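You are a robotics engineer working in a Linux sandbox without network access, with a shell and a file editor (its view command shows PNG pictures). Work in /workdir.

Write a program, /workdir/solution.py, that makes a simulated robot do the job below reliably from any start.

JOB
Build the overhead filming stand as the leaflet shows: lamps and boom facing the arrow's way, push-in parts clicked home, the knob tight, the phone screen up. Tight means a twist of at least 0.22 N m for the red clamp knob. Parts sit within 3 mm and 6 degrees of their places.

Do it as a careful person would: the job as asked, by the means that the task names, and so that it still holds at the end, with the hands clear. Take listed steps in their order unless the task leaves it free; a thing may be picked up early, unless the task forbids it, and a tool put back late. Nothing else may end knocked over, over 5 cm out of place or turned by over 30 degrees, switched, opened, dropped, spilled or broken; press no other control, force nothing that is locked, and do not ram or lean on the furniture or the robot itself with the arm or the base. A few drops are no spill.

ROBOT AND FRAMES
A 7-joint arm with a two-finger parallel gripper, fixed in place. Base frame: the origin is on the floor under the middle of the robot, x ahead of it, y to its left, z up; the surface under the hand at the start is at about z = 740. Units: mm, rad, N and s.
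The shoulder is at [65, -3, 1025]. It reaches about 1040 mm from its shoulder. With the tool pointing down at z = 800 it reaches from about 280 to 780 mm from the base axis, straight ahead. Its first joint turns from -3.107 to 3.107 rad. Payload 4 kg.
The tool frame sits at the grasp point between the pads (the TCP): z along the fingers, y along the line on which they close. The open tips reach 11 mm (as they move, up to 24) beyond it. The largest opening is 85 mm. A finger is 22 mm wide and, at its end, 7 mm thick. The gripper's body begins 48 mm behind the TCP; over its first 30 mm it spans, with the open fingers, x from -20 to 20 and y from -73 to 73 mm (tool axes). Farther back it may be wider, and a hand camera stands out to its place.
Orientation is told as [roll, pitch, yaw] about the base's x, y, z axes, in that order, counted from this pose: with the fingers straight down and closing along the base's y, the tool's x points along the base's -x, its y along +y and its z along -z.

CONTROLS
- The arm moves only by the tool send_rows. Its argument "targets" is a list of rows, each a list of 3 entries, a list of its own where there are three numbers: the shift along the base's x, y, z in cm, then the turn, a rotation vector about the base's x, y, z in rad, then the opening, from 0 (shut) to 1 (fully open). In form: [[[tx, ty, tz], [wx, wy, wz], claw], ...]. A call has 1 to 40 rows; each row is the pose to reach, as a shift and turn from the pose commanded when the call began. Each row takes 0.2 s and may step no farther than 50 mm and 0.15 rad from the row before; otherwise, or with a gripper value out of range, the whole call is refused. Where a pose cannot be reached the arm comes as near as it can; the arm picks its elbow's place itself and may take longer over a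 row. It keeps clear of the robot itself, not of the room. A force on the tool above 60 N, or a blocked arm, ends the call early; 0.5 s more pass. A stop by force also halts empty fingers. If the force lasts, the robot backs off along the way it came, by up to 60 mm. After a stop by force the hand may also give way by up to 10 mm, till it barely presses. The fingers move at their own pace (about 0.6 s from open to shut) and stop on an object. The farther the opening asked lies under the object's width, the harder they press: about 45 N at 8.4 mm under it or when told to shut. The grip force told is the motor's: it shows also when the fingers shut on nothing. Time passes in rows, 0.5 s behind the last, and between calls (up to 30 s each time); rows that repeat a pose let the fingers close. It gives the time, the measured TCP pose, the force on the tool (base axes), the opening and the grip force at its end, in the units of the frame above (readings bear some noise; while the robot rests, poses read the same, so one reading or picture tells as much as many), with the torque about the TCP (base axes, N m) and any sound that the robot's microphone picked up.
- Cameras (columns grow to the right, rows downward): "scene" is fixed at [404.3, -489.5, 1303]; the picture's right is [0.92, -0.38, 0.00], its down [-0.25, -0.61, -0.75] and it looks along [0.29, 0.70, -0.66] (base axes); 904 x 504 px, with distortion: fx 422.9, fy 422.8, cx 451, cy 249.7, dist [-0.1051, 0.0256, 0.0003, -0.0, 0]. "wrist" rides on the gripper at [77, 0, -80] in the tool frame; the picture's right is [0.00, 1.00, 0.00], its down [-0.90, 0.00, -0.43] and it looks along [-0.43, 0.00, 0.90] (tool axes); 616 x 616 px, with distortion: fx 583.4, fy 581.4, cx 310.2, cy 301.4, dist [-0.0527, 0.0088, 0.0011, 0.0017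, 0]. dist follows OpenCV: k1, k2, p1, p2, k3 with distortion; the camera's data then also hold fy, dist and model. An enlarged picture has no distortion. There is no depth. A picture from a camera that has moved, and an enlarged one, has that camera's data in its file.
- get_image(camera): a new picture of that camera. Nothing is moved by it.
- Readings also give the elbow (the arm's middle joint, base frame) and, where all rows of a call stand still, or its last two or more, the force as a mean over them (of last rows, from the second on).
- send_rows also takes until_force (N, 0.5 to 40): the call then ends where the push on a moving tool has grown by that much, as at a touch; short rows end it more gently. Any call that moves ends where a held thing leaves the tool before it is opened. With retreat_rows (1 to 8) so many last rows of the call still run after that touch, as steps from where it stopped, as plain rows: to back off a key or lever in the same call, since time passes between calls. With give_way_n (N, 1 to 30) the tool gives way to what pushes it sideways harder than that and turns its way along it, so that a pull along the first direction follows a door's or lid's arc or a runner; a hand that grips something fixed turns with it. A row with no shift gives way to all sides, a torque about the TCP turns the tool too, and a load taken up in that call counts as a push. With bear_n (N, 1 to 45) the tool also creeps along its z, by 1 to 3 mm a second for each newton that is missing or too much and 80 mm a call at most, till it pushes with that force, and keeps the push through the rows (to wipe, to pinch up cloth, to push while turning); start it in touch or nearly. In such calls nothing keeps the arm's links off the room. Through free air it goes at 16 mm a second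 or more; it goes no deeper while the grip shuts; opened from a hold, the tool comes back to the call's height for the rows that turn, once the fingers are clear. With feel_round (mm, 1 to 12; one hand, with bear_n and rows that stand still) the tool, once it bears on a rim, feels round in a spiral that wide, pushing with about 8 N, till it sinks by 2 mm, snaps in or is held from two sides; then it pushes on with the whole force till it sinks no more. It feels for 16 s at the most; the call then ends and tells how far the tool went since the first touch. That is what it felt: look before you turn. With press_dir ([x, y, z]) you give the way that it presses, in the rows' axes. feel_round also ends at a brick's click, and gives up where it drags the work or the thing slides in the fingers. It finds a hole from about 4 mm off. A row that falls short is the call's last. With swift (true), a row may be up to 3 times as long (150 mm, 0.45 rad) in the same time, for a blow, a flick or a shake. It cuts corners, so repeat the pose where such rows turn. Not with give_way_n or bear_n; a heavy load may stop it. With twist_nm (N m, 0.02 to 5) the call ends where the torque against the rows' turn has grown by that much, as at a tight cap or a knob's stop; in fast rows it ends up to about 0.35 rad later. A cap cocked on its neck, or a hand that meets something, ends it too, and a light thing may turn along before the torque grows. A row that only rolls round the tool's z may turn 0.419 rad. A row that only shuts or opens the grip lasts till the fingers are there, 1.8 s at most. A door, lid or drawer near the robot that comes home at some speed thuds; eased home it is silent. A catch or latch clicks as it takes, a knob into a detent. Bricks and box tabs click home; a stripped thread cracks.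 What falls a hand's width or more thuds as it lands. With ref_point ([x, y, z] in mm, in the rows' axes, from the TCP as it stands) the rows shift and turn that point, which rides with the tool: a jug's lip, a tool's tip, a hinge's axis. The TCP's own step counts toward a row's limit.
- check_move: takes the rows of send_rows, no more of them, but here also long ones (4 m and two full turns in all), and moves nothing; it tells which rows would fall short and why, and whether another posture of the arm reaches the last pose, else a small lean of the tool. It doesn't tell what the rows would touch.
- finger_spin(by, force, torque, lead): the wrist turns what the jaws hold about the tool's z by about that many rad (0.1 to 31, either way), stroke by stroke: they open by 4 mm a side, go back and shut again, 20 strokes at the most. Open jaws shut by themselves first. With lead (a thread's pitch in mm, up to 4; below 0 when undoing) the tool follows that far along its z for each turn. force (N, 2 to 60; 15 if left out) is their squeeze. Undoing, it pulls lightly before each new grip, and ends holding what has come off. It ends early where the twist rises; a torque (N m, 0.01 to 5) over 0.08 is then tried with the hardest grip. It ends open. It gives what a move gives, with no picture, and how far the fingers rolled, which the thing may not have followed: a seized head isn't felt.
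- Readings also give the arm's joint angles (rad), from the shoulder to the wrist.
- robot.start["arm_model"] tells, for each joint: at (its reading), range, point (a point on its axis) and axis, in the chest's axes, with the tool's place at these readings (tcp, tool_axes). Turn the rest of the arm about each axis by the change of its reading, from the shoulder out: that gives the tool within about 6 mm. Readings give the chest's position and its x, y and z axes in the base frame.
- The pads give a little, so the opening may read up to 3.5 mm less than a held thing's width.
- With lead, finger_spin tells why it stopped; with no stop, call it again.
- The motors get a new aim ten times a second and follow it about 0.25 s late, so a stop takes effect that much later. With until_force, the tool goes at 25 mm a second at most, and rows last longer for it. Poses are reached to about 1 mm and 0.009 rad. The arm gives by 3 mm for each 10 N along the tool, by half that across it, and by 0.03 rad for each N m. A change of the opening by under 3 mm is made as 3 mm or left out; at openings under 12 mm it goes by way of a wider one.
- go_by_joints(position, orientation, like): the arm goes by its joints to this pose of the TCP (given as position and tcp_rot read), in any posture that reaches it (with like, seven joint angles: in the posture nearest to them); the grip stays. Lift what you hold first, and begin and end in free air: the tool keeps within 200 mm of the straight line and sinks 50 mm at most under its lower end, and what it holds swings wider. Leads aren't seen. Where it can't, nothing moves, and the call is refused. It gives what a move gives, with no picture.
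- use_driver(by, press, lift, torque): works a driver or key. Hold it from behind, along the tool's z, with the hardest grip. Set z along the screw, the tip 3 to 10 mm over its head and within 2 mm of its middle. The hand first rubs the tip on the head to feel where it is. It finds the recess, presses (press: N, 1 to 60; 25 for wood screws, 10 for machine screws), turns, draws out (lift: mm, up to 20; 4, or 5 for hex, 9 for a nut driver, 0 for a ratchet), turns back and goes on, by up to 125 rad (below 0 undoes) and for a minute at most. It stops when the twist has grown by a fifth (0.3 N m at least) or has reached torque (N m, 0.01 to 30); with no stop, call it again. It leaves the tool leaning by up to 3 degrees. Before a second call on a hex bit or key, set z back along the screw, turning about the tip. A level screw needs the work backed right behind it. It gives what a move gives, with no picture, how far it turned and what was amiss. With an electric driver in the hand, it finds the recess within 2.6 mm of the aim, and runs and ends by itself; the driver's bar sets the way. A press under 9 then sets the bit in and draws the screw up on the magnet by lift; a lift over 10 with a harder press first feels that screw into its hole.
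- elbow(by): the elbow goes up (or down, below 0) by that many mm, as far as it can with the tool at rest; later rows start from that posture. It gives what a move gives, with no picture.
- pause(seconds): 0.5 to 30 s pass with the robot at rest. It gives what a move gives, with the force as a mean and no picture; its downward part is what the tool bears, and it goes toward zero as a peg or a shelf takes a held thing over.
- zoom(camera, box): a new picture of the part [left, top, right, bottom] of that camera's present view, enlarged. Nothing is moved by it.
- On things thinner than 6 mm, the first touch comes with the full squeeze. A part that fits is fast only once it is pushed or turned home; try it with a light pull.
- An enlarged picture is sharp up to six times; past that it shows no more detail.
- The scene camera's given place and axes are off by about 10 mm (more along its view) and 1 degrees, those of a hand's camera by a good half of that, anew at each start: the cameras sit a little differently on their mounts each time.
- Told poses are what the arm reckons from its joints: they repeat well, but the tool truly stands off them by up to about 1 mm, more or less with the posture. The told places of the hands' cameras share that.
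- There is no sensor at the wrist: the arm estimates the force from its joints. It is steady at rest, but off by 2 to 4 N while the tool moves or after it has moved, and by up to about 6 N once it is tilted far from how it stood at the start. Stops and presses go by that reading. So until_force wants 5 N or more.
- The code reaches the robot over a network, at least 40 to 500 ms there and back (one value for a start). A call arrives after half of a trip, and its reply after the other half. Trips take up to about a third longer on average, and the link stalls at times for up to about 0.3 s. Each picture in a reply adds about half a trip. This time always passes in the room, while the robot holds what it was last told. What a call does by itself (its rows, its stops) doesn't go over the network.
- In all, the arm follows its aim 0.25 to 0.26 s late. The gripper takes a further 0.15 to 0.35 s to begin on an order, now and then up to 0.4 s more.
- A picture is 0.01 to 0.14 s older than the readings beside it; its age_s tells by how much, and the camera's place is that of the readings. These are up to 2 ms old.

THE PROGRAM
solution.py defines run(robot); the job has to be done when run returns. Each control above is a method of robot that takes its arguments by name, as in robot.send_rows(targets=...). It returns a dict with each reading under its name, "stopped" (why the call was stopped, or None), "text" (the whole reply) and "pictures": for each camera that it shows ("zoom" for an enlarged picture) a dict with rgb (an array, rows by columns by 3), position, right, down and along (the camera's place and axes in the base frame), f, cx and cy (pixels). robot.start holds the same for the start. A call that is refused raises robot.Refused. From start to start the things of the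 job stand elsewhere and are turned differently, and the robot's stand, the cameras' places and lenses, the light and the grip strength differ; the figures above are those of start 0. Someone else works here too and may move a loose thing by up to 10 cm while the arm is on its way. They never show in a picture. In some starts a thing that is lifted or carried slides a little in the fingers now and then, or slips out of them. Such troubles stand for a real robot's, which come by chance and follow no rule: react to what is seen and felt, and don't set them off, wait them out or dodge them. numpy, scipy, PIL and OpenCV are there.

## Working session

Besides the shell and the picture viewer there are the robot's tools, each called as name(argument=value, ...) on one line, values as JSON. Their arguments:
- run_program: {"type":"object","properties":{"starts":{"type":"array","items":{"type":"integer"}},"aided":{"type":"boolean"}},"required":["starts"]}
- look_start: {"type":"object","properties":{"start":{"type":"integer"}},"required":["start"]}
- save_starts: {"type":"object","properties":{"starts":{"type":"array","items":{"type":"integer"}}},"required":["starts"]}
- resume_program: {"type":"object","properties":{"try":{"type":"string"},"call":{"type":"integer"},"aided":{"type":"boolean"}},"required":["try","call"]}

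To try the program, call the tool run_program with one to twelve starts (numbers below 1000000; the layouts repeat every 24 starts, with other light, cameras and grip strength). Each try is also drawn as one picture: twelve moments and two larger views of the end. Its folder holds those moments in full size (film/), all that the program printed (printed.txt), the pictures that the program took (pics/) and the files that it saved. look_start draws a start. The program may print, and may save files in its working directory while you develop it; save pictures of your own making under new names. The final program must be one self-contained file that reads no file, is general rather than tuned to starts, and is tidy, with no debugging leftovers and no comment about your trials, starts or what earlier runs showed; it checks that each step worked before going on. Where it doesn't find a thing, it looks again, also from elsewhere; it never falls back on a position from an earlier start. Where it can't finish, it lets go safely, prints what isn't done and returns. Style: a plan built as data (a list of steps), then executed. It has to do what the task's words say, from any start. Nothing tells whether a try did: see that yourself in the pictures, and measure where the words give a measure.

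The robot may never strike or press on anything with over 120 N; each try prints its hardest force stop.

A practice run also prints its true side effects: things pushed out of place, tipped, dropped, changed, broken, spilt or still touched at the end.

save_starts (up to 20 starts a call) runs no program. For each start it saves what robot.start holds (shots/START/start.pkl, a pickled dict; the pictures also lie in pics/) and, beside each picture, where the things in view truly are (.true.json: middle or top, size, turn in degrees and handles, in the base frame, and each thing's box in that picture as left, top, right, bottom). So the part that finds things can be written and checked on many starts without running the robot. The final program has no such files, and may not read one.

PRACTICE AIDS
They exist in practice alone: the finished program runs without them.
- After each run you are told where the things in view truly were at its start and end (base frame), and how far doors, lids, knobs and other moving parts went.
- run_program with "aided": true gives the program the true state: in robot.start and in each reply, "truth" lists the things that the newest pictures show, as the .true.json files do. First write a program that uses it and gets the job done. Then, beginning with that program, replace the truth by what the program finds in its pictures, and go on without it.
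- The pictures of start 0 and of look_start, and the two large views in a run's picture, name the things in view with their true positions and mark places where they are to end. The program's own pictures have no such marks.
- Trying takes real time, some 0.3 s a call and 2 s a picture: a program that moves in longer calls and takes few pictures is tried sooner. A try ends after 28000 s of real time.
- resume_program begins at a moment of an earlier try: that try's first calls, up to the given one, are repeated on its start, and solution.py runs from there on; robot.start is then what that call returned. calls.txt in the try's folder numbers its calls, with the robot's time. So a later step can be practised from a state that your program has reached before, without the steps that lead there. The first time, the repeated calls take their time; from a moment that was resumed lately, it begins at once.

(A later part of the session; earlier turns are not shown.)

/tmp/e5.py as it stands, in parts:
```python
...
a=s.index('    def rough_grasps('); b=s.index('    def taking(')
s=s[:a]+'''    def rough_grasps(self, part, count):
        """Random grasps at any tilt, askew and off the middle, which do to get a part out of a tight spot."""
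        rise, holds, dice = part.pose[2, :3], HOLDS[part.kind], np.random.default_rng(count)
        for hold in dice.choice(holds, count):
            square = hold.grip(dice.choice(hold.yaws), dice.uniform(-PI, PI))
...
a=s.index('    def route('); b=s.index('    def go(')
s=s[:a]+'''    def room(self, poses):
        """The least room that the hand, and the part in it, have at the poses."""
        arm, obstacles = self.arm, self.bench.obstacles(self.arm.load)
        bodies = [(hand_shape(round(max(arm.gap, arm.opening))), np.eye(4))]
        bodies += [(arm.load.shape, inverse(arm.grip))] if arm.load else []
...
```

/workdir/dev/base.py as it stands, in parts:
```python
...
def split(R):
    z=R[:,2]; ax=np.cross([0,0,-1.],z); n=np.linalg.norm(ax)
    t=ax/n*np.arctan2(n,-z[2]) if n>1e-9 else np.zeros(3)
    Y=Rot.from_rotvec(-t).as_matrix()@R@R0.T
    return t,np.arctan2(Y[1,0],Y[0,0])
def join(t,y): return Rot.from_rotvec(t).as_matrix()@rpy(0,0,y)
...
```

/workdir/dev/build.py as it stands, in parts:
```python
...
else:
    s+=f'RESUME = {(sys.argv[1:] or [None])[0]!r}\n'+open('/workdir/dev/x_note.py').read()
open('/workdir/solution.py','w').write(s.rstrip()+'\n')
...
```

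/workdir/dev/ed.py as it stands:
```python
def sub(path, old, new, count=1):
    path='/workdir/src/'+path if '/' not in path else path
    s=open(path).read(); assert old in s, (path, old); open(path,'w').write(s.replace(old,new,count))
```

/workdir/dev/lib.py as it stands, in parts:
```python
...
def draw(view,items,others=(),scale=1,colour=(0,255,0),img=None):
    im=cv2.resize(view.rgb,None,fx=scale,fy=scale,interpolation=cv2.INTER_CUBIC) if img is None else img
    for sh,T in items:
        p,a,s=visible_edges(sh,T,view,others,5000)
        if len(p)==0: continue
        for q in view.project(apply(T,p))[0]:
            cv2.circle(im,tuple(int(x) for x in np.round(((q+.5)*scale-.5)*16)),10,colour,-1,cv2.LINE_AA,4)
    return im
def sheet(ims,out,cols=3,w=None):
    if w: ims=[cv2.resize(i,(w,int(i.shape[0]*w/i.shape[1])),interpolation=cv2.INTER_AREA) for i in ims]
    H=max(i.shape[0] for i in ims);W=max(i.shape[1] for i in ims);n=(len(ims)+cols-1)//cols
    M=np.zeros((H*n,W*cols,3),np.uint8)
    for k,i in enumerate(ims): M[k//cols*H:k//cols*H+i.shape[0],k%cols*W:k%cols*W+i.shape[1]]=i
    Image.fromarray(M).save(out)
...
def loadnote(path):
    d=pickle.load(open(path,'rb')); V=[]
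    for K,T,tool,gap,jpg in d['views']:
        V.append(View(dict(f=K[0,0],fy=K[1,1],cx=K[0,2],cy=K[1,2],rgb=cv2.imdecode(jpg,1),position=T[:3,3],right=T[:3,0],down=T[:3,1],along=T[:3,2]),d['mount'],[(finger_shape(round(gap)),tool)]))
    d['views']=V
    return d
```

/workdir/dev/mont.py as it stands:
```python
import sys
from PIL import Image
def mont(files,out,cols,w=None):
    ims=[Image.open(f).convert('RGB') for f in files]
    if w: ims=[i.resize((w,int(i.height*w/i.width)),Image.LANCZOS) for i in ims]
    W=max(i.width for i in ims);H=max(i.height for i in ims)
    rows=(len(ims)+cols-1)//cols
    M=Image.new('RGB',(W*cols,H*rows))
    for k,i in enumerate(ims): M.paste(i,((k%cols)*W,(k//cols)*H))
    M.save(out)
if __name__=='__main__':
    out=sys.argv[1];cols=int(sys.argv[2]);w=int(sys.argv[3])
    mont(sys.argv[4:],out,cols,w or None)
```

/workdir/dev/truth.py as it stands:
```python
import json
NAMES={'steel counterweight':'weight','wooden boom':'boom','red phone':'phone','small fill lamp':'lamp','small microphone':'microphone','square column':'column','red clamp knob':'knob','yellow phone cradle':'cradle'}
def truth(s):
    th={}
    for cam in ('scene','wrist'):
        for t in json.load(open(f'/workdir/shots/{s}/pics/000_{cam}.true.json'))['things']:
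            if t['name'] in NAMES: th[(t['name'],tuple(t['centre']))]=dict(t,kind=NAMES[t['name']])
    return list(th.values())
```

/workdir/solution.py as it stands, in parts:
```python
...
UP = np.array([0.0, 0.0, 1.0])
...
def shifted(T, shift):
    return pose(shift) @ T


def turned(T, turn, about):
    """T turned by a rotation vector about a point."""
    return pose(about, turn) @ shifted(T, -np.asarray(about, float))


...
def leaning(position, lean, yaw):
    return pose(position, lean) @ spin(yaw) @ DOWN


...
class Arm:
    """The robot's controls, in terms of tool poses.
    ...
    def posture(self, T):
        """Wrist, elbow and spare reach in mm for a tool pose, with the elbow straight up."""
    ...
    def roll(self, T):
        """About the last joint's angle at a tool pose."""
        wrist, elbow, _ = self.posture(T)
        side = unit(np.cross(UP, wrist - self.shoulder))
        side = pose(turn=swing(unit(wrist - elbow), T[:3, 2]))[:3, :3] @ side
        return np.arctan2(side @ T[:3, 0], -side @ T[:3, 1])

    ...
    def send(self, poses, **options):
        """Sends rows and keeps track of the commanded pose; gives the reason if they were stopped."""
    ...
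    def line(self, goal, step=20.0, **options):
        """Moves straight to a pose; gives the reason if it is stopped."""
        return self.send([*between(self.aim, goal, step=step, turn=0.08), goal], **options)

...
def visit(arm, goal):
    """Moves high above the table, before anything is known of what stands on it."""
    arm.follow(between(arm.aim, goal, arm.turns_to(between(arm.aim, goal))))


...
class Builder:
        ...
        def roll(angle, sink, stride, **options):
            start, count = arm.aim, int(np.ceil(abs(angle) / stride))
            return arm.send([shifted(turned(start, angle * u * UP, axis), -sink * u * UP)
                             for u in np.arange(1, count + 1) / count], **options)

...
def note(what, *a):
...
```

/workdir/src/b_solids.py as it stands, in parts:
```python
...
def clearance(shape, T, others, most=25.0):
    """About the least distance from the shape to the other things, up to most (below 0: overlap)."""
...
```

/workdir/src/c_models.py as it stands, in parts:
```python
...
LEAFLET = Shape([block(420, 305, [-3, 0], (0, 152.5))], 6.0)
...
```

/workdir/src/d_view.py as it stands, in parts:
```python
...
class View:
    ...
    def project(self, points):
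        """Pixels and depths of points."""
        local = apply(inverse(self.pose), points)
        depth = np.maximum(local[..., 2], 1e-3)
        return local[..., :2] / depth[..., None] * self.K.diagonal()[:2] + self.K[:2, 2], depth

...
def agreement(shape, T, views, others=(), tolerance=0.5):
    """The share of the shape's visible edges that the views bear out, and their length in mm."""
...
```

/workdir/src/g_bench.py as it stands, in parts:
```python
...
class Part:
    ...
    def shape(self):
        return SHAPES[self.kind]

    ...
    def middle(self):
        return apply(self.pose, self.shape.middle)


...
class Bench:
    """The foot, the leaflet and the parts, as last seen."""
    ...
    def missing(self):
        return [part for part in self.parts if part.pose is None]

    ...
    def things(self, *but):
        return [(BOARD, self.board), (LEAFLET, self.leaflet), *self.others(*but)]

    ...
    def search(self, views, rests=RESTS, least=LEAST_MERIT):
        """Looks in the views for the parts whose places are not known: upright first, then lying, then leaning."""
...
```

```bash
cd /workdir; python3 - <<'E'
exec(open('dev/ed.py').read())
p='/workdir/dev/x_note.py'
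sub(p,"_O = {}\n","_O = {}\n_notes = open('notes.txt', 'w'); _print = print\ndef print(*a):\n    _print(*a, file=_notes, flush=True)\n    if str(a[0]).startswith(('trouble', 'not done', 'the stand', 'left')): _print(*a)\n")
E
python3 - <<'E'
import re,numpy as np
for s in (1,6,7):
    print('start',s)
    L=open(f'/workdir/runs/018_start{s}/log.txt').read().split('\n')
    last=None;out=[]
    for l in L:
        m=re.match(r'(\d+) t (\S+) rows (\d+) p (\[.*?\]) rot (\[.*?\]) .* q (\[.*?\]) stop',l)
        if not m: continue
        q=eval(m.group(6))
        if last is None or abs(q[2]-last)>0.45:
            out.append(f"{m.group(1)}:n{m.group(3)} p{np.round(eval(m.group(4))).astype(int).tolist()} r{np.round(eval(m.group(5)),1).tolist()} q{np.round(q,1).tolist()}"); last=q[2]
    print('\n'.join(out[:22]))
E
```

```text
start 1
1:n2 p[510, -188, 1040] r[0.0, 0.0, -0.0] q[-0.0, 0.5, 0.6, 1.3, -0.3, 1.4, -2.5]
8:n17 p[629, 40, 1034] r[0.0, 0.3, 3.1] q[-0.1, 0.4, -0.2, 1.4, 0.2, 1.0, -0.2]
12:n12 p[562, 74, 1024] r[0.0, 0.0, -0.5] q[-0.3, 0.6, -0.8, 1.2, 0.4, 1.5, 2.2]
36:n20 p[688, 115, 970] r[0.0, 0.1, -2.6] q[0.1, 0.8, -0.2, 0.9, 0.1, 1.3, 0.3]
37:n20 p[747, 105, 901] r[-0.0, -0.1, 1.1] q[0.2, 1.0, 0.3, 0.6, -0.3, 1.4, -2.0]
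73:n19 p[547, 192, 964] r[0.0, -0.3, -1.3] q[0.3, 0.7, -0.5, 1.3, 0.6, 1.4, 1.0]
101:n12 p[275, 268, 1032] r[-0.0, -0.2, 0.4] q[-0.3, 0.3, -1.6, 1.9, 0.5, 1.2, 2.2]
103:n11 p[322, 344, 1088] r[-0.0, -0.1, -0.6] q[0.3, 0.4, -1.0, 1.4, 0.4, 1.6, 1.2]
110:n20 p[277, 138, 1088] r[0.0, -0.1, 1.2] q[0.0, -0.2, -0.4, 1.9, -0.1, 1.4, -2.4]
113:n17 p[294, 403, 1031] r[0.0, -0.2, -0.7] q[0.6, 0.6, -1.1, 1.4, 0.7, 1.6, 0.8]
115:n12 p[276, 268, 1031] r[0.0, -0.2, 0.4] q[-0.2, 0.6, -1.8, 1.9, 0.7, 1.4, 1.9]
117:n11 p[323, 344, 1088] r[0.0, -0.1, -0.7] q[0.3, 0.5, -1.2, 1.4, 0.5, 1.6, 1.1]
124:n20 p[277, 138, 1088] r[0.0, -0.1, 1.2] q[-0.2, -0.2, -0.6, 1.9, -0.1, 1.4, -2.3]
127:n17 p[294, 404, 1032] r[-0.0, -0.2, -0.7] q[0.5, 0.7, -1.2, 1.4, 0.7, 1.6, 0.8]
129:n12 p[276, 268, 1032] r[0.0, -0.2, 0.4] q[-0.1, 0.7, -1.9, 1.9, 0.8, 1.5, 1.7]
131:n11 p[323, 344, 1088] r[0.0, -0.1, -0.7] q[0.2, 0.6, -1.4, 1.4, 0.7, 1.7, 1.0]
137:n20 p[268, 264, 1089] r[-0.0, 0.0, -2.7] q[0.1, 0.1, -0.9, 1.7, 0.1, 1.4, -0.5]
143:n12 p[276, 268, 1032] r[0.0, -0.2, 0.4] q[-0.1, 0.9, -2.0, 1.9, 0.9, 1.7, 1.6]
145:n11 p[629, 359, 1030] r[-0.0, -0.2, -0.3] q[0.4, 1.1, -1.4, 0.6, 1.4, 1.8, 1.9]
232:n12 p[309, -182, 1033] r[0.0, -0.2, -0.9] q[-1.6, 0.9, -2.2, 2.0, 0.9, 1.7, 1.7]
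234:n10 p[469, -209, 1088] r[0.0, -0.1, -1.9] q[-1.1, 0.8, -1.5, 1.3, 0.8, 1.8, 1.1]
236:n10 p[334, -125, 1088] r[0.0, -0.1, -0.8] q[-1.5, 0.8, -2.1, 1.8, 0.7, 1.8, 1.8]
start 6
1:n2 p[455, -297, 1062] r[-0.0, -0.0, 0.0] q[-0.3, 0.5, 0.5, 1.2, -0.2, 1.5, -2.3]
11:n17 p[292, -498, 1030] r[0.0, -0.3, -3.0] q[-1.1, 0.7, -0.2, 1.0, 0.4, 1.6, 1.1]
25:n6 p[390, -346, 1109] r[0.0, 0.1, -1.1] q[-1.1, 0.6, -0.6, 1.0, 0.3, 1.8, 2.7]
31:n12 p[-69, -377, 1099] r[-0.0, 0.0, -2.9] q[-2.0, 0.2, -0.1, 1.4, -0.0, 1.5, 2.2]
138:n12 p[184, -422, 1079] r[-0.0, -0.2, -1.5] q[-1.7, 0.3, -0.6, 1.5, 0.2, 1.3, 2.8]
140:n20 p[194, -512, 998] r[0.0, 0.0, 2.4] q[-1.4, 0.5, -0.1, 1.3, 0.1, 1.3, 0.5]
195:n12 p[272, -425, 1003] r[-0.0, -0.2, -1.3] q[-1.5, 0.4, -0.6, 1.6, 0.3, 1.1, 2.7]
197:n20 p[290, -490, 915] r[0.0, 0.1, 2.5] q[-1.1, 0.6, 0.1, 1.4, -0.0, 1.0, 0.5]
198:n18 p[304, -546, 841] r[0.0, 0.0, 0.3] q[-0.9, 0.9, 0.6, 1.2, -0.5, 1.2, -1.3]
216:n13 p[86, -526, 955] r[0.0, -0.0, 2.8] q[-1.9, 0.7, -0.7, 1.3, 0.4, 1.3, 0.8]
219:n34 p[85, -526, 954] r[0.0, -0.0, -0.3] q[-1.5, 0.6, 0.1, 1.3, -0.0, 1.2, -1.8]
222:n11 p[85, -526, 954] r[0.0, -0.0, 2.9] q[-2.1, 0.9, -1.2, 1.3, 0.8, 1.5, 0.7]
225:n32 p[84, -526, 953] r[0.0, -0.0, 0.0] q[-1.8, 0.7, -0.6, 1.3, 0.3, 1.3, -1.9]
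228:n11 p[86, -526, 953] r[0.0, -0.0, -3.1] q[-2.1, 1.0, -1.4, 1.3, 1.0, 1.6, 0.9]
231:n34 p[86, -526, 954] r[0.0, -0.0, 0.1] q[-1.9, 0.7, -0.8, 1.3, 0.5, 1.3, -1.9]
234:n11 p[85, -526, 952] r[0.0, -0.0, -3.0] q[-2.1, 1.0, -1.5, 1.3, 1.0, 1.6, 0.9]
249:n35 p[85, -526, 952] r[0.0, -0.0, 0.5] q[-2.0, 0.8, -0.9, 1.3, 0.6, 1.3, -1.6]
252:n11 p[86, -526, 952] r[0.0, -0.0, -2.7] q[-2.1, 1.1, -1.6, 1.3, 1.1, 1.7, 1.2]
255:n35 p[85, -526, 951] r[0.0, -0.0, 0.5] q[-2.0, 0.8, -0.9, 1.3, 0.6, 1.3, -1.6]
258:n11 p[86, -526, 950] r[0.0, -0.0, -2.7] q[-2.1, 1.1, -1.6, 1.3, 1.1, 1.7, 1.2]
261:n35 p[85, -526, 951] r[0.0, -0.0, 0.5] q[-2.0, 0.8, -1.0, 1.3, 0.6, 1.4, -1.6]
264:n11 p[85, -526, 950] r[0.0, -0.0, -2.7] q[-2.1, 1.1, -1.6, 1.3, 1.1, 1.7, 1.2]
start 7
1:n2 p[449, 103, 1099] r[0.0, -0.0, 0.0] q[-0.5, 0.4, -1.2, 1.4, 0.4, 1.6, 2.5]
2:n20 p[458, 36, 1079] r[0.0, 0.0, -2.6] q[-0.4, 0.2, -0.6, 1.5, 0.1, 1.4, 0.4]
4:n5 p[457, -44, 1055] r[0.0, -0.1, 0.7] q[-0.3, 0.2, -0.1, 1.6, -0.1, 1.3, -2.3]
10:n17 p[585, 47, 1032] r[0.0, 0.3, -3.1] q[-0.5, 0.5, -0.9, 1.5, 0.5, 1.1, -0.4]
14:n12 p[516, 76, 1023] r[-0.0, 0.0, -0.4] q[-0.5, 0.9, -1.5, 1.4, 0.8, 1.7, 1.9]
34:n17 p[647, 166, 1036] r[-0.0, -0.2, -1.1] q[0.1, 0.9, -0.9, 0.8, 0.8, 1.7, 1.4]
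64:n13 p[419, 95, 966] r[-0.0, -0.4, -0.1] q[-0.8, 0.4, -1.5, 2.1, 0.8, 0.9, 1.9]
66:n16 p[554, 397, 1042] r[0.0, -0.2, -0.4] q[0.5, 0.9, -0.9, 0.7, 0.9, 1.7, 1.7]
111:n20 p[711, 283, 911] r[-0.0, -0.2, 1.5] q[0.3, 1.0, -0.2, 0.6, 0.1, 1.4, -2.1]
137:n18 p[510, 112, 969] r[-0.0, -0.4, -1.4] q[-0.0, 0.6, -0.8, 1.5, 0.8, 1.5, 0.8]
139:n13 p[419, 28, 969] r[-0.0, -0.4, -0.3] q[-1.1, 0.4, -1.6, 2.2, 0.8, 0.9, 1.9]
141:n16 p[575, 289, 1079] r[-0.0, -0.2, -1.1] q[0.4, 0.8, -0.8, 0.6, 0.8, 1.9, 1.2]
143:n12 p[503, 172, 1080] r[-0.0, -0.2, 0.0] q[-0.3, 0.6, -1.3, 1.4, 0.7, 1.5, 2.2]
145:n20 p[567, 174, 1022] r[0.0, 0.1, -2.4] q[-0.0, 0.6, -0.7, 1.2, 0.4, 1.4, 0.1]
146:n20 p[630, 176, 964] r[-0.0, 0.0, 1.4] q[0.3, 0.8, -0.1, 1.0, 0.0, 1.4, -2.1]
171:n20 p[556, 113, 1000] r[0.2, -0.1, -2.4] q[0.1, 0.6, -0.5, 1.3, 0.5, 1.4, 0.1]
174:n13 p[462, 58, 1005] r[0.0, -0.4, -0.2] q[-0.9, 0.3, -1.3, 2.0, 0.6, 0.9, 2.2]
176:n14 p[673, -78, 1023] r[0.0, -0.2, -1.4] q[-0.3, 0.8, -0.7, 0.8, 0.6, 1.6, 1.5]
197:n13 p[464, 39, 1090] r[-0.0, -0.4, -0.2] q[-1.0, 0.1, -1.3, 1.8, 0.3, 1.1, 2.6]
203:n20 p[335, 246, 913] r[0.1, 0.1, -2.1] q[0.2, 0.3, -0.7, 2.0, 0.4, 0.8, -0.1]
204:n20 p[392, 268, 833] r[-0.0, 0.0, 1.7] q[0.7, 0.5, 0.1, 1.9, 0.0, 0.7, -2.2]
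223:n13 p[574, 35, 955] r[-0.0, 0.0, -1.7] q[-0.4, 0.7, -0.9, 1.3, 0.6, 1.4, 1.0]
```

```bash
cd /workdir; cat > dev/x_elbow.py <<'E'

def run(robot):
    np.set_printoptions(precision=2, suppress=True, linewidth=170)
    arm = Arm(robot)
    def show(tag, r):
        print(tag, 't', r['t'], 'p', r['position'], r['tcp_rot'], 'q', np.round(r['joint angles'], 2), 'elbow', r['elbow'], 'want', arm.posture(arm.aim)[1].round(), 'roll', round(arm.roll(arm.aim), 2), r['stopped'])
    def lift(by):
        try:
            r = robot.elbow(by=by); arm.reading = r; show(f'elbow {by}', r); print('   ', [l for l in r['text'].split('\n') if ':' not in l[:16]])
        except robot.Refused as e:
            print('refused', e)
    goal = leaning((400, 200, 1040), (0, 0, 0), 0.5 + 1.0)
    visit(arm, goal); show('there', arm.reading)
    for k in range(3):
        for a in (-2.5, 2.5):
            start = arm.aim
            arm.send([turned(start, a * u * UP, start[:3, 3]) for u in np.arange(1, 22) / 21]); show(f'rolled {a}', arm.reading)
    lift(300)
    arm.send([arm.aim] * 2); show('still', arm.reading)
    lift(300)
    start = arm.aim
    arm.send([turned(start, -2.2 * u * UP, start[:3, 3]) for u in np.arange(1, 22) / 21]); show('rolled', arm.reading)
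    lift(20)
    lift(100)
    visit(arm, leaning((300, 250, 1030), (0, -0.2, 0), 0.4)); show('near', arm.reading)
    lift(100)
    visit(arm, leaning((680, 100, 900), (0, 0, 0), 1.2)); show('far', arm.reading)
    lift(100)
    arm.line(shifted(arm.aim, 20 * UP)); show('up', arm.reading)
E
python3 - <<'E'
import glob,re
s=''.join(open(f).read().rstrip()+'\n\n\n' for f in sorted(glob.glob('/workdir/src/*.py')))
open('/workdir/solution.py','w').write(s+"def note(*a): pass\n"+open('/workdir/dev/x_elbow.py').read())
E
cp runs/018_start3/solution.py old/solution_018.py 2>/dev/null; ls runs/018_start3 | head -20
```

```text
calls.txt
film
film.png
log.txt
n001.pkl
n002.pkl
n002_locate_weight.jpg
n003.pkl
n003_before_grasp_weight.jpg
n004.pkl
n004_in_hand_weight.jpg
n005.pkl
n005_locate_microphone.jpg
n006.pkl
n006_before_grasp_microphone.jpg
n007.pkl
n007_in_hand_microphone.jpg
n008.pkl
n008_host_foot.jpg
n009.pkl
```

run_program(starts=[3])

```text
start 3: the program ran to its end; ended at 78 s after 23 calls; force stops 0; side effects: none; picture: runs/019_start3/film.png
truly, at the start (base frame, mm): steel counterweight middle [587.0, -70.0, 756.0], turned -48.0 degrees; steel counterweight middle [509.0, 138.0, 754.0], turned 95.0 degrees; wooden boom middle [740.0, -204.0, 776.0], turned -90.0 degrees; red phone middle [605.0, -285.0, 762.0], turned -90.0 degrees; small fill lamp middle [711.0, 262.0, 795.0], turned -148.0 degrees; small fill lamp middle [759.0, 369.0, 786.0], turned 162.0 degrees; small microphone middle [680.0, 193.0, 791.0], turned -159.0 degrees; square column middle [740.0, 89.0, 833.0], turned 69.0 degrees; red clamp knob middle [379.0, 142.0, 747.0], turned -77.0 degrees; yellow phone cradle middle [605.0, -180.0, 762.0], turned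 -90.0 degrees; blue iron foot middle [625.0, 43.0, 769.0], turned -90.0 degrees; filming stand parts board middle [645.0, 5.0, 756.0], turned -90.0 degrees
truly, at the end (base frame, mm): steel counterweight middle [587.0, -70.0, 756.0], turned -48.0 degrees; steel counterweight middle [509.0, 138.0, 754.0], turned 95.0 degrees; wooden boom middle [740.0, -204.0, 776.0], turned -90.0 degrees; red phone middle [605.0, -285.0, 762.0], turned -90.0 degrees; small fill lamp middle [711.0, 262.0, 795.0], turned -148.0 degrees; small fill lamp middle [759.0, 369.0, 786.0], turned 162.0 degrees; small microphone middle [680.0, 193.0, 791.0], turned -159.0 degrees; square column middle [740.0, 89.0, 833.0], turned 69.0 degrees; red clamp knob middle [379.0, 142.0, 747.0], turned -77.0 degrees; yellow phone cradle middle [605.0, -180.0, 762.0], turned -90.0 degrees; blue iron foot middle [625.0, 43.0, 769.0], turned -90.0 degrees; filming stand parts board middle [645.0, 5.0, 756.0], turned -90.0 degrees; filming stand leaflet middle [914.0, -41.0, 873.0], turned -87.0 degrees
0.0, -0.555] q [ 1.31  1.1   2.17  1.66 -0.99  2.05 -3.06] elbow [171.2, 362.1, 1208.9] want [ 138.   46. 1436.] roll 2.06 None
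rolled 2.5 t 37.5 p [399.9, 198.6, 1039.6] [0.005, -0.002, 1.951] q [ 1.48  0.53  1.52  1.66 -0.54  1.48 -1.11] elbow [89.9, 217.8, 1383.8] want [ 139.   46. 1436.] roll -1.73 None
elbow 300 t 39.7 p [399.7, 198.6, 1039.9] [0.003, -0.004, 1.948] q [ 1.18  0.27  0.86  1.65 -0.22  1.32 -1.48] elbow [111.2, 105.8, 1429.0] want [ 139.   46. 1436.] roll -1.73 None
    ['out of reach, approached as far as the arm can: row 1']
still t 40.8 p [399.6, 198.6, 1039.7] [0.005, -0.004, 1.948] q [ 1.18  0.27  0.86  1.65 -0.22  1.32 -1.48] elbow [111.2, 105.8, 1429.0] want [ 139.   46. 1436.] roll -1.73 None
elbow 300 t 42.6 p [399.8, 198.6, 1039.8] [0.005, -0.004, 1.948] q [ 0.84  0.22  0.4   1.64 -0.09  1.3  -1.62] elbow [128.9, 66.9, 1433.9] want [ 139.   46. 1436.] roll -1.73 None
    ['out of reach, approached as far as the arm can: row 1']
rolled t 47.5 p [399.8, 198.8, 1039.9] [0.002, -0.005, -0.25] q [ 1.48  0.78  1.82  1.66 -0.75  1.67 -3.06] elbow [101.0, 296.9, 1321.0] want [ 138.   46. 1436.] roll 2.36 None
elbow 20 t 48.5 p [399.7, 198.5, 1039.7] [0.002, -0.002, -0.248] q [ 1.48  0.77  1.81  1.66 -0.75  1.67 -3.06] elbow [100.9, 296.1, 1321.0] want [ 138.   46. 1436.] roll 2.36 None
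    []
elbow 100 t 49.4 p [399.7, 198.5, 1039.7] [0.002, -0.004, -0.248] q [ 1.48  0.77  1.81  1.66 -0.75  1.67 -3.06] elbow [100.9, 296.1, 1321.0] want [ 138.   46. 1436.] roll 2.36 None
    ['out of reach, approached as far as the arm can: row 1']
near t 62.6 p [300.8, 249.7, 1030.3] [-0.08, -0.181, 0.409] q [1.45 0.02 0.52 1.91 0.17 1.1  2.55] elbow [68.0, 12.0, 1445.0] want [  68.   11. 1445.] roll 2.7 None
elbow 100 t 63.5 p [300.7, 249.7, 1030.2] [-0.08, -0.18, 0.409] q [1.45 0.02 0.52 1.91 0.17 1.1  2.55] elbow [68.0, 12.0, 1445.0] want [  68.   11. 1445.] roll 2.7 None
    ['out of reach, approached as far as the arm can: row 1']
far t 74.5 p [680.8, 99.2, 901.5] [-0.002, 0.007, 1.202] q [ 0.59  1.13  1.31  0.97 -1.06  1.62 -1.6 ] elbow [384.0, 202.9, 1200.8] want [ 381.   52. 1293.] roll -2.1 None
elbow 100 t 77.2 p [680.4, 100.1, 901.6] [-0.004, 0.005, 1.204] q [ 0.32  0.9   0.39  0.96 -0.3   1.34 -1.93] elbow [375.1, 97.9, 1286.1] want [ 381.   52. 1293.] roll -2.1 None
    []
up t 78.4 p [680.1, 99.7, 920.8] [0.002, 0.007, 1.203] q [ 0.31  0.88  0.39  0.92 -0.3   1.39 -1.94] elbow [372.9, 96.1, 1290.1] want [ 377.   51. 1297.] roll -2.1 None
```

```bash
cd /workdir; cat dev/t11.py | head -40; for s in 0 9 10; do echo start $s; grep -n "search\|found\|survey\|seek\|trouble" runs/018_start$s/printed.txt | cut -c1-200 | head -48; done
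```

```text
exec(open('/workdir/dev/lib.py').read()); exec(open('/workdir/dev/truth.py').read())
import time
L_=[]
def note(*a): L_.append(f"{a[1][:3]}{a[2]}:{a[3]:.2f}")
C=pickle.load(open('dev/calib.pkl','rb'))
for s in map(int,sys.argv[1:]):
    d=loadsurvey(f'runs/008_start{s}/survey.pkl'); F,m,L=C[s]; d['mount'][:]=m
    V=d['views']['survey']; b=Bench(F); b.leaflet=L; L_.clear()
    t=time.time(); b.search(V,RESTS[:1],GOOD_MERIT); log=[round(time.time()-t,1)]
    if any(p.pose is None for p in b.parts):
        V=V+d['views']['wide']; L_.append('|')
        t=time.time(); b.search(V); log.append((round(time.time()-t,1),sum(p.pose is None for p in b.parts)))
    print('start',s,log,' '.join(L_))
    for p in b.parts[1:]:
        if p.pose is None: print('   ',p.kind,'MISSING'); continue
        T,me=b.refit(p,p.pose,V,(1.2,.8))
        tr=min((x for x in truth(s) if x['kind']==p.kind),key=lambda x:length(p.middle-x['centre']))
        e=p.middle-tr['centre']; dy=(np.degrees(heading(p.pose[:3,0]))-tr['yaw']+180)%360-180; tl=np.degrees(np.arccos(min(1,p.pose[2,2])))
        if FOLDS[p.kind]==0: dy=0
        elif FOLDS[p.kind]>1: n=360/FOLDS[p.kind]; dy=(dy+n/2)%n-n/2
        if length(e)>2 or abs(dy)>3 or abs(tl-tr['tilt'])>2.5 or me<.5: print('    %-10s merit %.2f err %s dyaw %.1f tilt %.1f (%d) xz %.1f'%(p.kind,me,e.round(1),dy,tl,tr['tilt'],p.pose[2,0]))
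    pickle.dump([(p.kind,p.pose) for p in b.parts],open(f'dev/bench{s}.pkl','wb'))
start 0
1:  [1] search for ['cradle', 'boom', 'phone', 'knob', 'weight', 'weight', 'lamp', 'lamp', 'column', 'microphone'] in 9 views
2:  found cradle 1 0.59 [449.13 -72.91 754.03]
3:  found boom 1 0.79 [721.05  -9.96 777.92]
4:  found phone 1 0.71 [ 555.15 -235.61  762.6 ]
5:  found knob 1 0.7 [522.1  324.62 757.13]
6:  found weight 1 0.8 [509.21 233.67 757.1 ]
7:  found weight 1 0.62 [331.79 152.89 750.28]
8:  found lamp 1 0.63 [738.38 414.75 790.37]
9:  found lamp 1 0.13 [754.7    4.91 785.9 ]
10:  found column 1 0.56 [640.43 245.98 834.24]
11:  found microphone 1 0.59 [689.26 188.68 791.67]
12:  [2] search for ['lamp'] in 17 views
13:  found lamp 1 0.43 [805.39 -29.81 791.87]
14:  found lamp 2 0.7 [818.35 -88.05 746.99]
15:  survey crad [449 -73 754] t0; boom [721 -10 778] t0; phon [ 555 -236  763] t0; knob [522 325 757] t0; weig [509 234 757] t0; weig [332 153 750] t0; lamp [738 415 790] t1; lamp [818 -88 747] t90; 
57:trouble: no place to look from
59:trouble: no place to look from
61:trouble: no place to look from
63:trouble: no place to look from
65:trouble: no place to look from
start 9
1:  [1] search for ['cradle', 'boom', 'phone', 'knob', 'weight', 'weight', 'lamp', 'lamp', 'column', 'microphone'] in 9 views
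2:  found cradle 1 0.6 [ 445.08 -166.44  753.57]
3:  found boom 1 0.75 [ 688.89 -203.58  776.41]
4:  found phone 1 0.71 [ 553.81 -284.78  762.52]
5:  found knob 1 0.56 [457.17 128.26 754.74]
6:  found weight 1 0.84 [516.   259.91 756.45]
7:  found weight 1 0.65 [430.84 208.09 749.95]
8:  found lamp 1 0.2 [ 790.82 -100.27  792.97]
9:  found lamp 1 0.2 [ 790.82 -100.27  792.97]
10:  found column 1 0.6 [689.95  29.16 833.7 ]
11:  found microphone 1 0.62 [719.43 188.94 791.85]
12:  [2] search for ['lamp', 'lamp'] in 17 views
13:  found lamp 1 0.53 [ 857.28 -120.09  793.36]
14:  found lamp 1 0.53 [ 828.8  -188.72  783.6 ]
15:  survey crad [ 445 -166  754] t0; boom [ 689 -204  776] t0; phon [ 554 -285  763] t0; knob [457 128 755] t25; weig [516 260 756] t0; weig [431 208 750] t15; lamp [ 857 -120  793] t24; lamp [ 829 -
45:trouble: no place to look from
46:trouble: no place to look from
47:trouble: no place to look from
48:trouble: no place to look from
49:trouble: no place to look from
start 10
1:  [1] search for ['cradle', 'boom', 'phone', 'knob', 'weight', 'weight', 'lamp', 'lamp', 'column', 'microphone'] in 9 views
2:  found cradle 1 0.62 [ 541.13 -232.21  762.31]
3:  found boom 1 0.78 [ 696.59 -142.25  777.  ]
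4:  found phone 1 0.71 [ 555.38 -384.88  763.72]
5:  found knob 1 0.66 [600.52 164.6  756.71]
6:  found weight 1 0.76 [399.15 208.11 746.96]
7:  found weight 1 0.66 [447.13 107.22 752.04]
8:  found lamp 1 0.64 [683.94 164.35 797.37]
9:  found lamp 1 0.59 [737.52 185.82 787.61]
10:  found column 1 0.65 [712.31 104.51 833.8 ]
11:  found microphone 1 0.63 [696.55  44.67 790.9 ]
12:  survey crad [ 541 -232  762] t3; boom [ 697 -142  777] t0; phon [ 555 -385  764] t0; knob [601 165 757] t0; weig [399 208 747] t7; weig [447 107 752] t14; lamp [684 164 797] t1; lamp [738 186 788
21:  [3] search for ['phone'] in 4 views
22:  found phone 1 0.34 [841.01  92.61 745.72]
23:  found phone 2 0.4 [847.67 117.61 802.16]
24:  found phone 8 0.42 [ 795.23 -214.45  773.66]
25:  seek crad [ 541 -232  762] t3; boom [ 697 -142  777] t0; phon MISSING; knob [601 165 757] t0; weig [399 208 747] t7; weig [447 107 752] t14; lamp [684 164 797] t1; lamp [738 186 788] t0; colu [71
26:  [4] search for ['phone'] in 9 views
27:  found phone 1 0.72 [ 555.51 -385.45  762.71]
28:  survey crad [ 541 -232  762] t3; boom [ 697 -142  777] t0; phon [ 556 -385  763] t0; knob [601 165 757] t0; weig [399 208 747] t7; weig [447 107 752] t14; lamp [684 164 797] t1; lamp [738 186 788
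30:  [6] search for ['phone'] in 4 views
31:  found phone 1 0.63 [801.05 -81.06 765.71]
32:  seek crad [ 541 -232  762] t3; boom [ 697 -142  777] t0; phon [801 -81 766] t30; knob [601 165 757] t0; weig [399 208 747] t7; weig [447 107 752] t14; lamp [684 164 797] t1; lamp [738 186 788] t0
34:  [8] search for ['phone'] in 4 views
35:  found phone 1 0.38 [841.71  92.77 746.84]
36:  found phone 2 0.32 [840.87 117.52 802.4 ]
37:  found phone 8 0.62 [ 811.32 -116.5   801.72]
38:  seek crad [ 541 -232  762] t3; boom [ 697 -142  777] t0; phon [ 811 -116  802] t59; knob [601 165 757] t0; weig [399 208 747] t7; weig [447 107 752] t14; lamp [684 164 797] t1; lamp [738 186 788]
97:trouble: the lamp did not go in
102:  [41] search for ['lamp'] in 4 views
103:  found lamp 1 0.3 [ 525.51 -518.92  784.23]
104:  found lamp 2 0.45 [ 420.5  -295.13  755.33]
105:  found lamp 8 0.45 [ 420.52 -295.11  755.38]
106:  seek crad [ 541 -232  762] t3; boom [ 697 -142  777] t0; phon [ 811 -116  802] t59; knob [601 165 757] t0; weig [399 208 747] t7; weig [447 107 752] t14; lamp [ 421 -295  755] t75; lamp [738 186
144:trouble: the lamp did not go in
300:trouble: the rows must be a list of 1 to 40 entries
403:trouble: no way to take the phone
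407:trouble: no way to take the phone
409:  [150] search for ['phone'] in 4 views
410:  found phone 1 0.38 [794.9  -28.07 767.99]
411:  found phone 2 0.11 [ 792.67 -175.44  798.13]
412:  found phone 8 0.37 [ 803.78 -272.61  796.51]
413:  seek phon MISSING
414:  [151] search for ['phone'] in 9 views
415:  found phone 1 0.7 [ 555.54 -384.5   763.31]
416:  survey phon [ 556 -385  763] t0
```

```bash
cd /workdir; cat > dev/t30.py <<'E'
exec(open('/workdir/dev/lib.py').read())
import time
def note(what,*a): print('  ',what,*[np.round(x,2) if isinstance(x,(float,np.ndarray)) else x for x in a])
def bench_of(d):
    b=Bench(d['board']); b.leaflet=d['leaflet']
    for p,(k,T,f) in zip(b.parts,d['parts']): p.pose,p.fitted=T,f
    return b
if __name__=='__main__':
  for path in sys.argv[1:]:
    d=loadnote(path); b=bench_of(d); V=d['views']; miss=b.missing(); t=time.time()
    print(path,len(V)); b.search(V); print('   time',round(time.time()-t))
    ims=[]
    for p in miss:
        if p.pose is None: continue
        a=[agreement(p.shape,p.pose,[v],b.things(p)) for v in V]
        print('  ',p.kind,p.middle.round(),'seen/radius',np.round([x[1]/p.shape.radius for x in a],1),'share',np.round([x[0] for x in a],2),'to leaflet',round(clearance(p.shape,p.pose,[(LEAFLET,b.leaflet)]),1))
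        for k in np.argsort([-x[1] for x in a])[:2]:
            im=draw(V[k],[(p.shape,p.pose)],b.things(p),2); c=(V[k].project(p.middle[None])[0][0]*2).astype(int).clip(200,1031); ims.append(im[c[1]-200:c[1]+200,c[0]-200:c[0]+200])
    if ims: sheet(ims,'dev/g_'+path.split('/')[-2]+path[-7:-4]+'.png',4)
E
export OMP_NUM_THREADS=1; (timeout 500 python3 dev/t30.py runs/018_start0/n002.pkl runs/018_start10/n006.pkl runs/018_start10/n041.pkl > /tmp/a.txt &  timeout 500 python3 dev/t30.py runs/018_start9/n002.pkl runs/018_start10/n008.pkl > /tmp/b.txt; wait); cat /tmp/a.txt /tmp/b.txt; python3 dev/mont.py dev/m1.png 2 800 dev/g_*.png
```

```text
runs/018_start0/n002.pkl 17
   found lamp 1 0.43 [805.37 -29.59 791.9 ]
   found lamp 2 0.57 [941.66 282.99 754.05]
   time 50
   lamp [942. 283. 754.] seen/radius [0.  0.  0.8 7.  8.5 0.  0.  0.  0.  0.  0.  0.  0.  4.7 8.5 0.  0. ] share [0.   0.   0.03 0.58 0.57 0.   0.   0.   0.   0.   0.   0.   0.   0.61 0.59 0.   0.  ] to leaflet 25.0
runs/018_start10/n006.pkl 4
   found phone 1 0.31 [794.75 -80.6  775.06]
   found phone 2 0.33 [844.17 117.54 800.24]
   found phone 8 0.57 [ 811.91 -117.28  801.73]
   time 241
   phone [ 812. -117.  802.] seen/radius [6.1 3.1 6.2 5.2] share [0.64 0.58 0.6  0.46] to leaflet -1.5
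runs/018_start10/n041.pkl 4
   found lamp 1 0.3 [ 527.92 -520.04  782.9 ]
   found lamp 2 0.45 [ 420.6  -295.07  755.39]
   found lamp 8 0.45 [ 420.6  -295.07  755.39]
   time 50
   lamp [ 421. -295.  755.] seen/radius [5.9 6.8 6.9 3.2] share [0.5  0.44 0.43 0.45] to leaflet 25.0
runs/018_start9/n002.pkl 17
   found lamp 1 0.52 [ 855.   -120.24  792.01]
   found lamp 1 0.51 [ 828.26 -188.12  783.39]
   time 18
   lamp [ 855. -120.  792.] seen/radius [0.  1.  1.  0.  0.  0.  0.  0.  0.  0.  1.2 0.9 1.1 0.  0.  0.  0. ] share [0.   0.7  0.62 0.   0.   0.   0.   0.   0.   0.   0.56 0.56 0.59 0.   0.   0.   0.  ] to leaflet -1.5
   lamp [ 828. -188.  783.] seen/radius [0.8 1.5 0.7 0.  0.  0.  0.  0.  0.  0.  1.1 1.3 0.6 0.  0.  0.  0. ] share [0.52 0.46 0.7  0.   0.   0.   0.   0.   0.   0.   0.58 0.4  0.5  0.   0.   0.   0.  ] to leaflet -1.5
runs/018_start10/n008.pkl 4
   found phone 1 0.39 [842.27  92.78 746.82]
   found phone 2 0.32 [842.84 118.13 805.83]
   found phone 8 0.62 [ 811.36 -116.51  801.73]
   time 249
   phone [ 811. -117.  802.] seen/radius [7.  2.2 5.4 6.6] share [0.58 0.71 0.65 0.62] to leaflet -1.5
```

View /workdir/dev/m1.png

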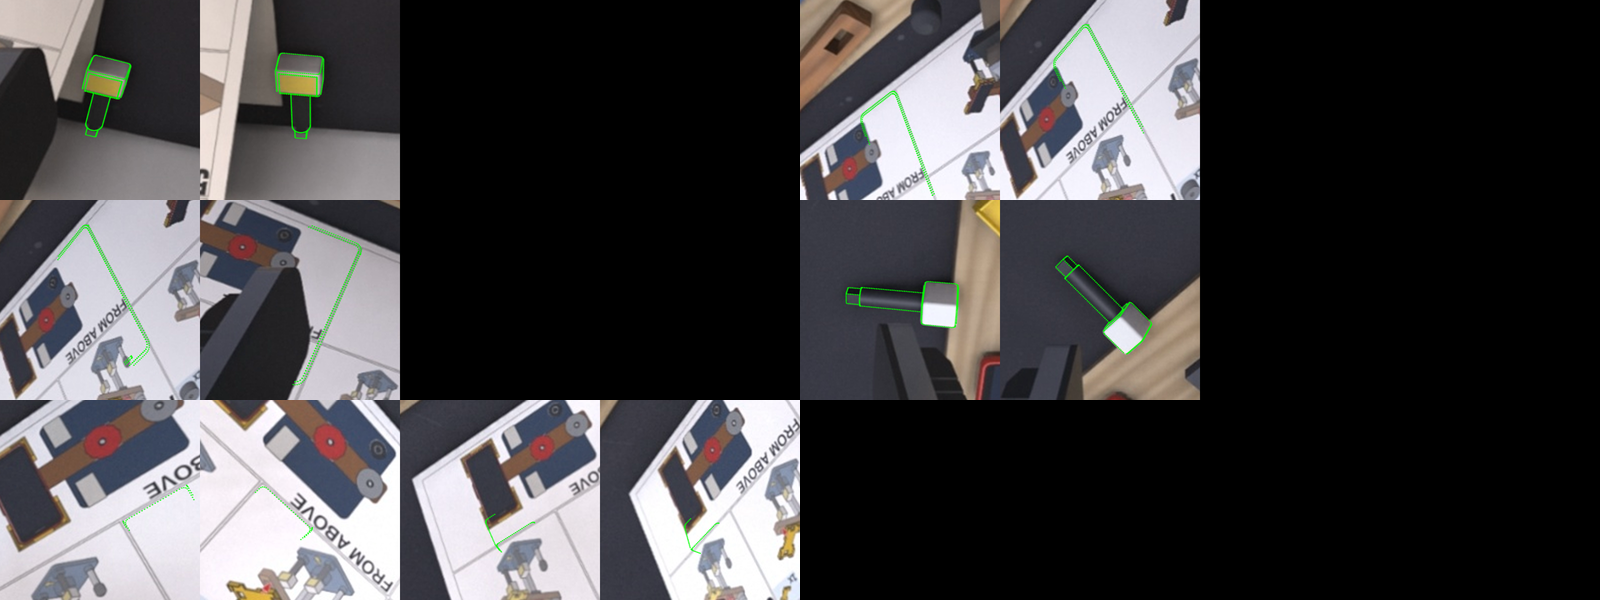

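```bash
cd /workdir; python3 - <<'E'
import re,collections
D=collections.defaultdict(list)
for s in range(12):
    step=None;g=''
    for l in open(f'runs/018_start{s}/printed.txt'):
        if l.startswith('STEP'): step=l.split(' after')[0][7:]
        w=l.split()
        if not w: continue
        if w[0]=='grasp' and 'rpy' in l:
            r=[float(x) for x in l.split('rpy [')[1].strip(']\n').split()]; g=f'w{float(w[4]):.0f} p{r[1]:.0f}/{r[0]:.0f}'
        if w[0]=='lowered': D[step].append(f'\n   s{s} {g}: {w[1]}' if 'lamp' in step else f'| s{s}: {w[1]}')
        if w[0]=='felt': D[step].append(f'felt {w[1]}')
        if w[0]=='misfit' and ('lamp' in step or float(w[1])>1 or float(w[3])>.04): D[step].append(f'({w[1]},{w[2]},{w[3]})')
for k,v in D.items(): print(k,' '.join(v))
E
```

```text
microphone | s0: -1.45 (5.57,-3.8,0.1) | s0: -1.8 (5.38,-3.96,0.09) | s0: -1.88 | s1: 10.37 felt 9.77 (4.29,10.1,0.06) | s1: -0.43 | s2: -0.1 | s3: -0.7 | s4: -0.75 | s5: 0.02 | s6: 0.31 | s7: -0.11 | s8: -1.96 | s9: -0.66 | s10: -0.35 | s11: -0.85 (1.17,-0.96,0.01)
left lamp 
   s1 w36 p-10/0: 11.12 felt 0.32 (0.57,0.38,0.04) 
   s2 w36 p5/0: 12.02 felt 12.32 (8.38,12.35,0.04) 
   s2 w36 p5/0: 1.16 (0.28,1.5,0.01) 
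   s3 w36 p5/0: -0.07 (1.23,0.06,0.01) 
   s4 w36 p-0/0: -0.11 (0.3,0.29,0.0) 
   s5 w36 p10/0: 1.29 (1.05,1.01,0.01) 
   s6 w22 p10/0: 1.08 (0.09,0.62,0.01) 
   s7 w36 p-5/0: 9.65 felt -0.45 (0.66,-0.72,0.01) 
   s8 w36 p-0/0: -0.4 (0.39,0.21,0.01) 
   s10 w22 p41/0: 14.08 felt 15.88 (1.35,15.54,0.03) 
   s10 w22 p41/0: 13.8 felt 2.1 (5.45,1.97,0.01) 
   s10 w22 p41/0: 13.4 felt 1.8 (5.13,1.84,0.01) 
   s10 w36 p31/0: 15.44 felt 4.54 (1.67,4.81,0.03) 
   s10 w36 p31/0: 14.9 felt 5.3 (1.63,5.66,0.01) 
   s10 w36 p31/0: 15.35 felt 4.45 (1.57,4.78,0.04) 
   s10 w36 p-0/0: 10.79 felt 0.09 (1.88,-0.29,0.01) 
   s11 w36 p-16/0: 0.38 (0.31,0.51,0.0)
right lamp 
   s1 w22 p16/0: 12.63 felt 3.93 (2.75,4.28,0.03) 
   s1 w22 p16/0: 12.73 felt 3.33 (2.63,3.29,0.03) 
   s1 w22 p16/0: 12.61 felt 2.51 (2.38,2.49,0.04) 
   s2 w22 p-16/0: 10.8 felt 1.9 (0.1,2.42,0.02) 
   s3 w36 p26/0: 0.56 (0.15,0.91,0.0) 
   s4 w22 p-10/0: 0.77 (0.28,0.93,0.01) 
   s5 w22 p-16/0: 11.42 felt 1.12 (0.14,1.43,0.02) 
   s6 w22 p-10/0: 1.05 (0.23,0.78,0.0) 
   s7 w22 p-10/0: 0.81 (0.16,0.8,0.01) 
   s8 w36 p57/0: -0.08 (0.29,0.67,0.0) 
   s10 w22 p-21/0: 11.25 felt 0.65 (0.27,1.0,0.02) 
   s11 w22 p5/0: 0.62 (0.24,0.46,0.01)
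column | s2: 0.61 | s3: 1.23 | s4: 0.86 | s5: 1.54 | s6: 1.86 | s7: 1.53 (1.07,1.35,0.01) | s8: 0.61 | s10: 1.63 | s11: 1.53
boom | s2: -0.02 | s3: 0.19 | s4: -0.24 | s5: -0.08 | s6: 0.77 | s7: 0.18 | s8: 0.22 | s10: 0.03 | s11: 0.09
knob | s2: 5.17 | s3: 5.36 | s4: 5.28 | s5: 5.19 | s6: 5.43 | s7: 5.25 | s8: 5.38 | s10: 5.77 | s11: 5.44
lower weight | s2: -0.33 | s3: -0.14 | s4: 0.44 | s5: -1.57 | s6: -0.32 | s8: 0.14 | s10: -0.43 | s11: -0.32
upper weight | s2: -0.22 | s3: -0.07 | s4: 1.02 | s5: -1.84 | s6: -0.53 | s8: 1.18 (1.17,1.88,0.01) | s10: 0.44 | s11: -0.18
cradle | s3: 2.26 | s4: 2.71 | s5: 2.49 | s6: 3.02 | s8: 2.64 | s10: 3.22 | s11: 12.13 felt 1.33
phone | s3: -0.27 | s4: -0.26 | s5: -0.13 | s6: -0.21 | s8: -0.24 | s10: -0.42 | s11: -0.15
```

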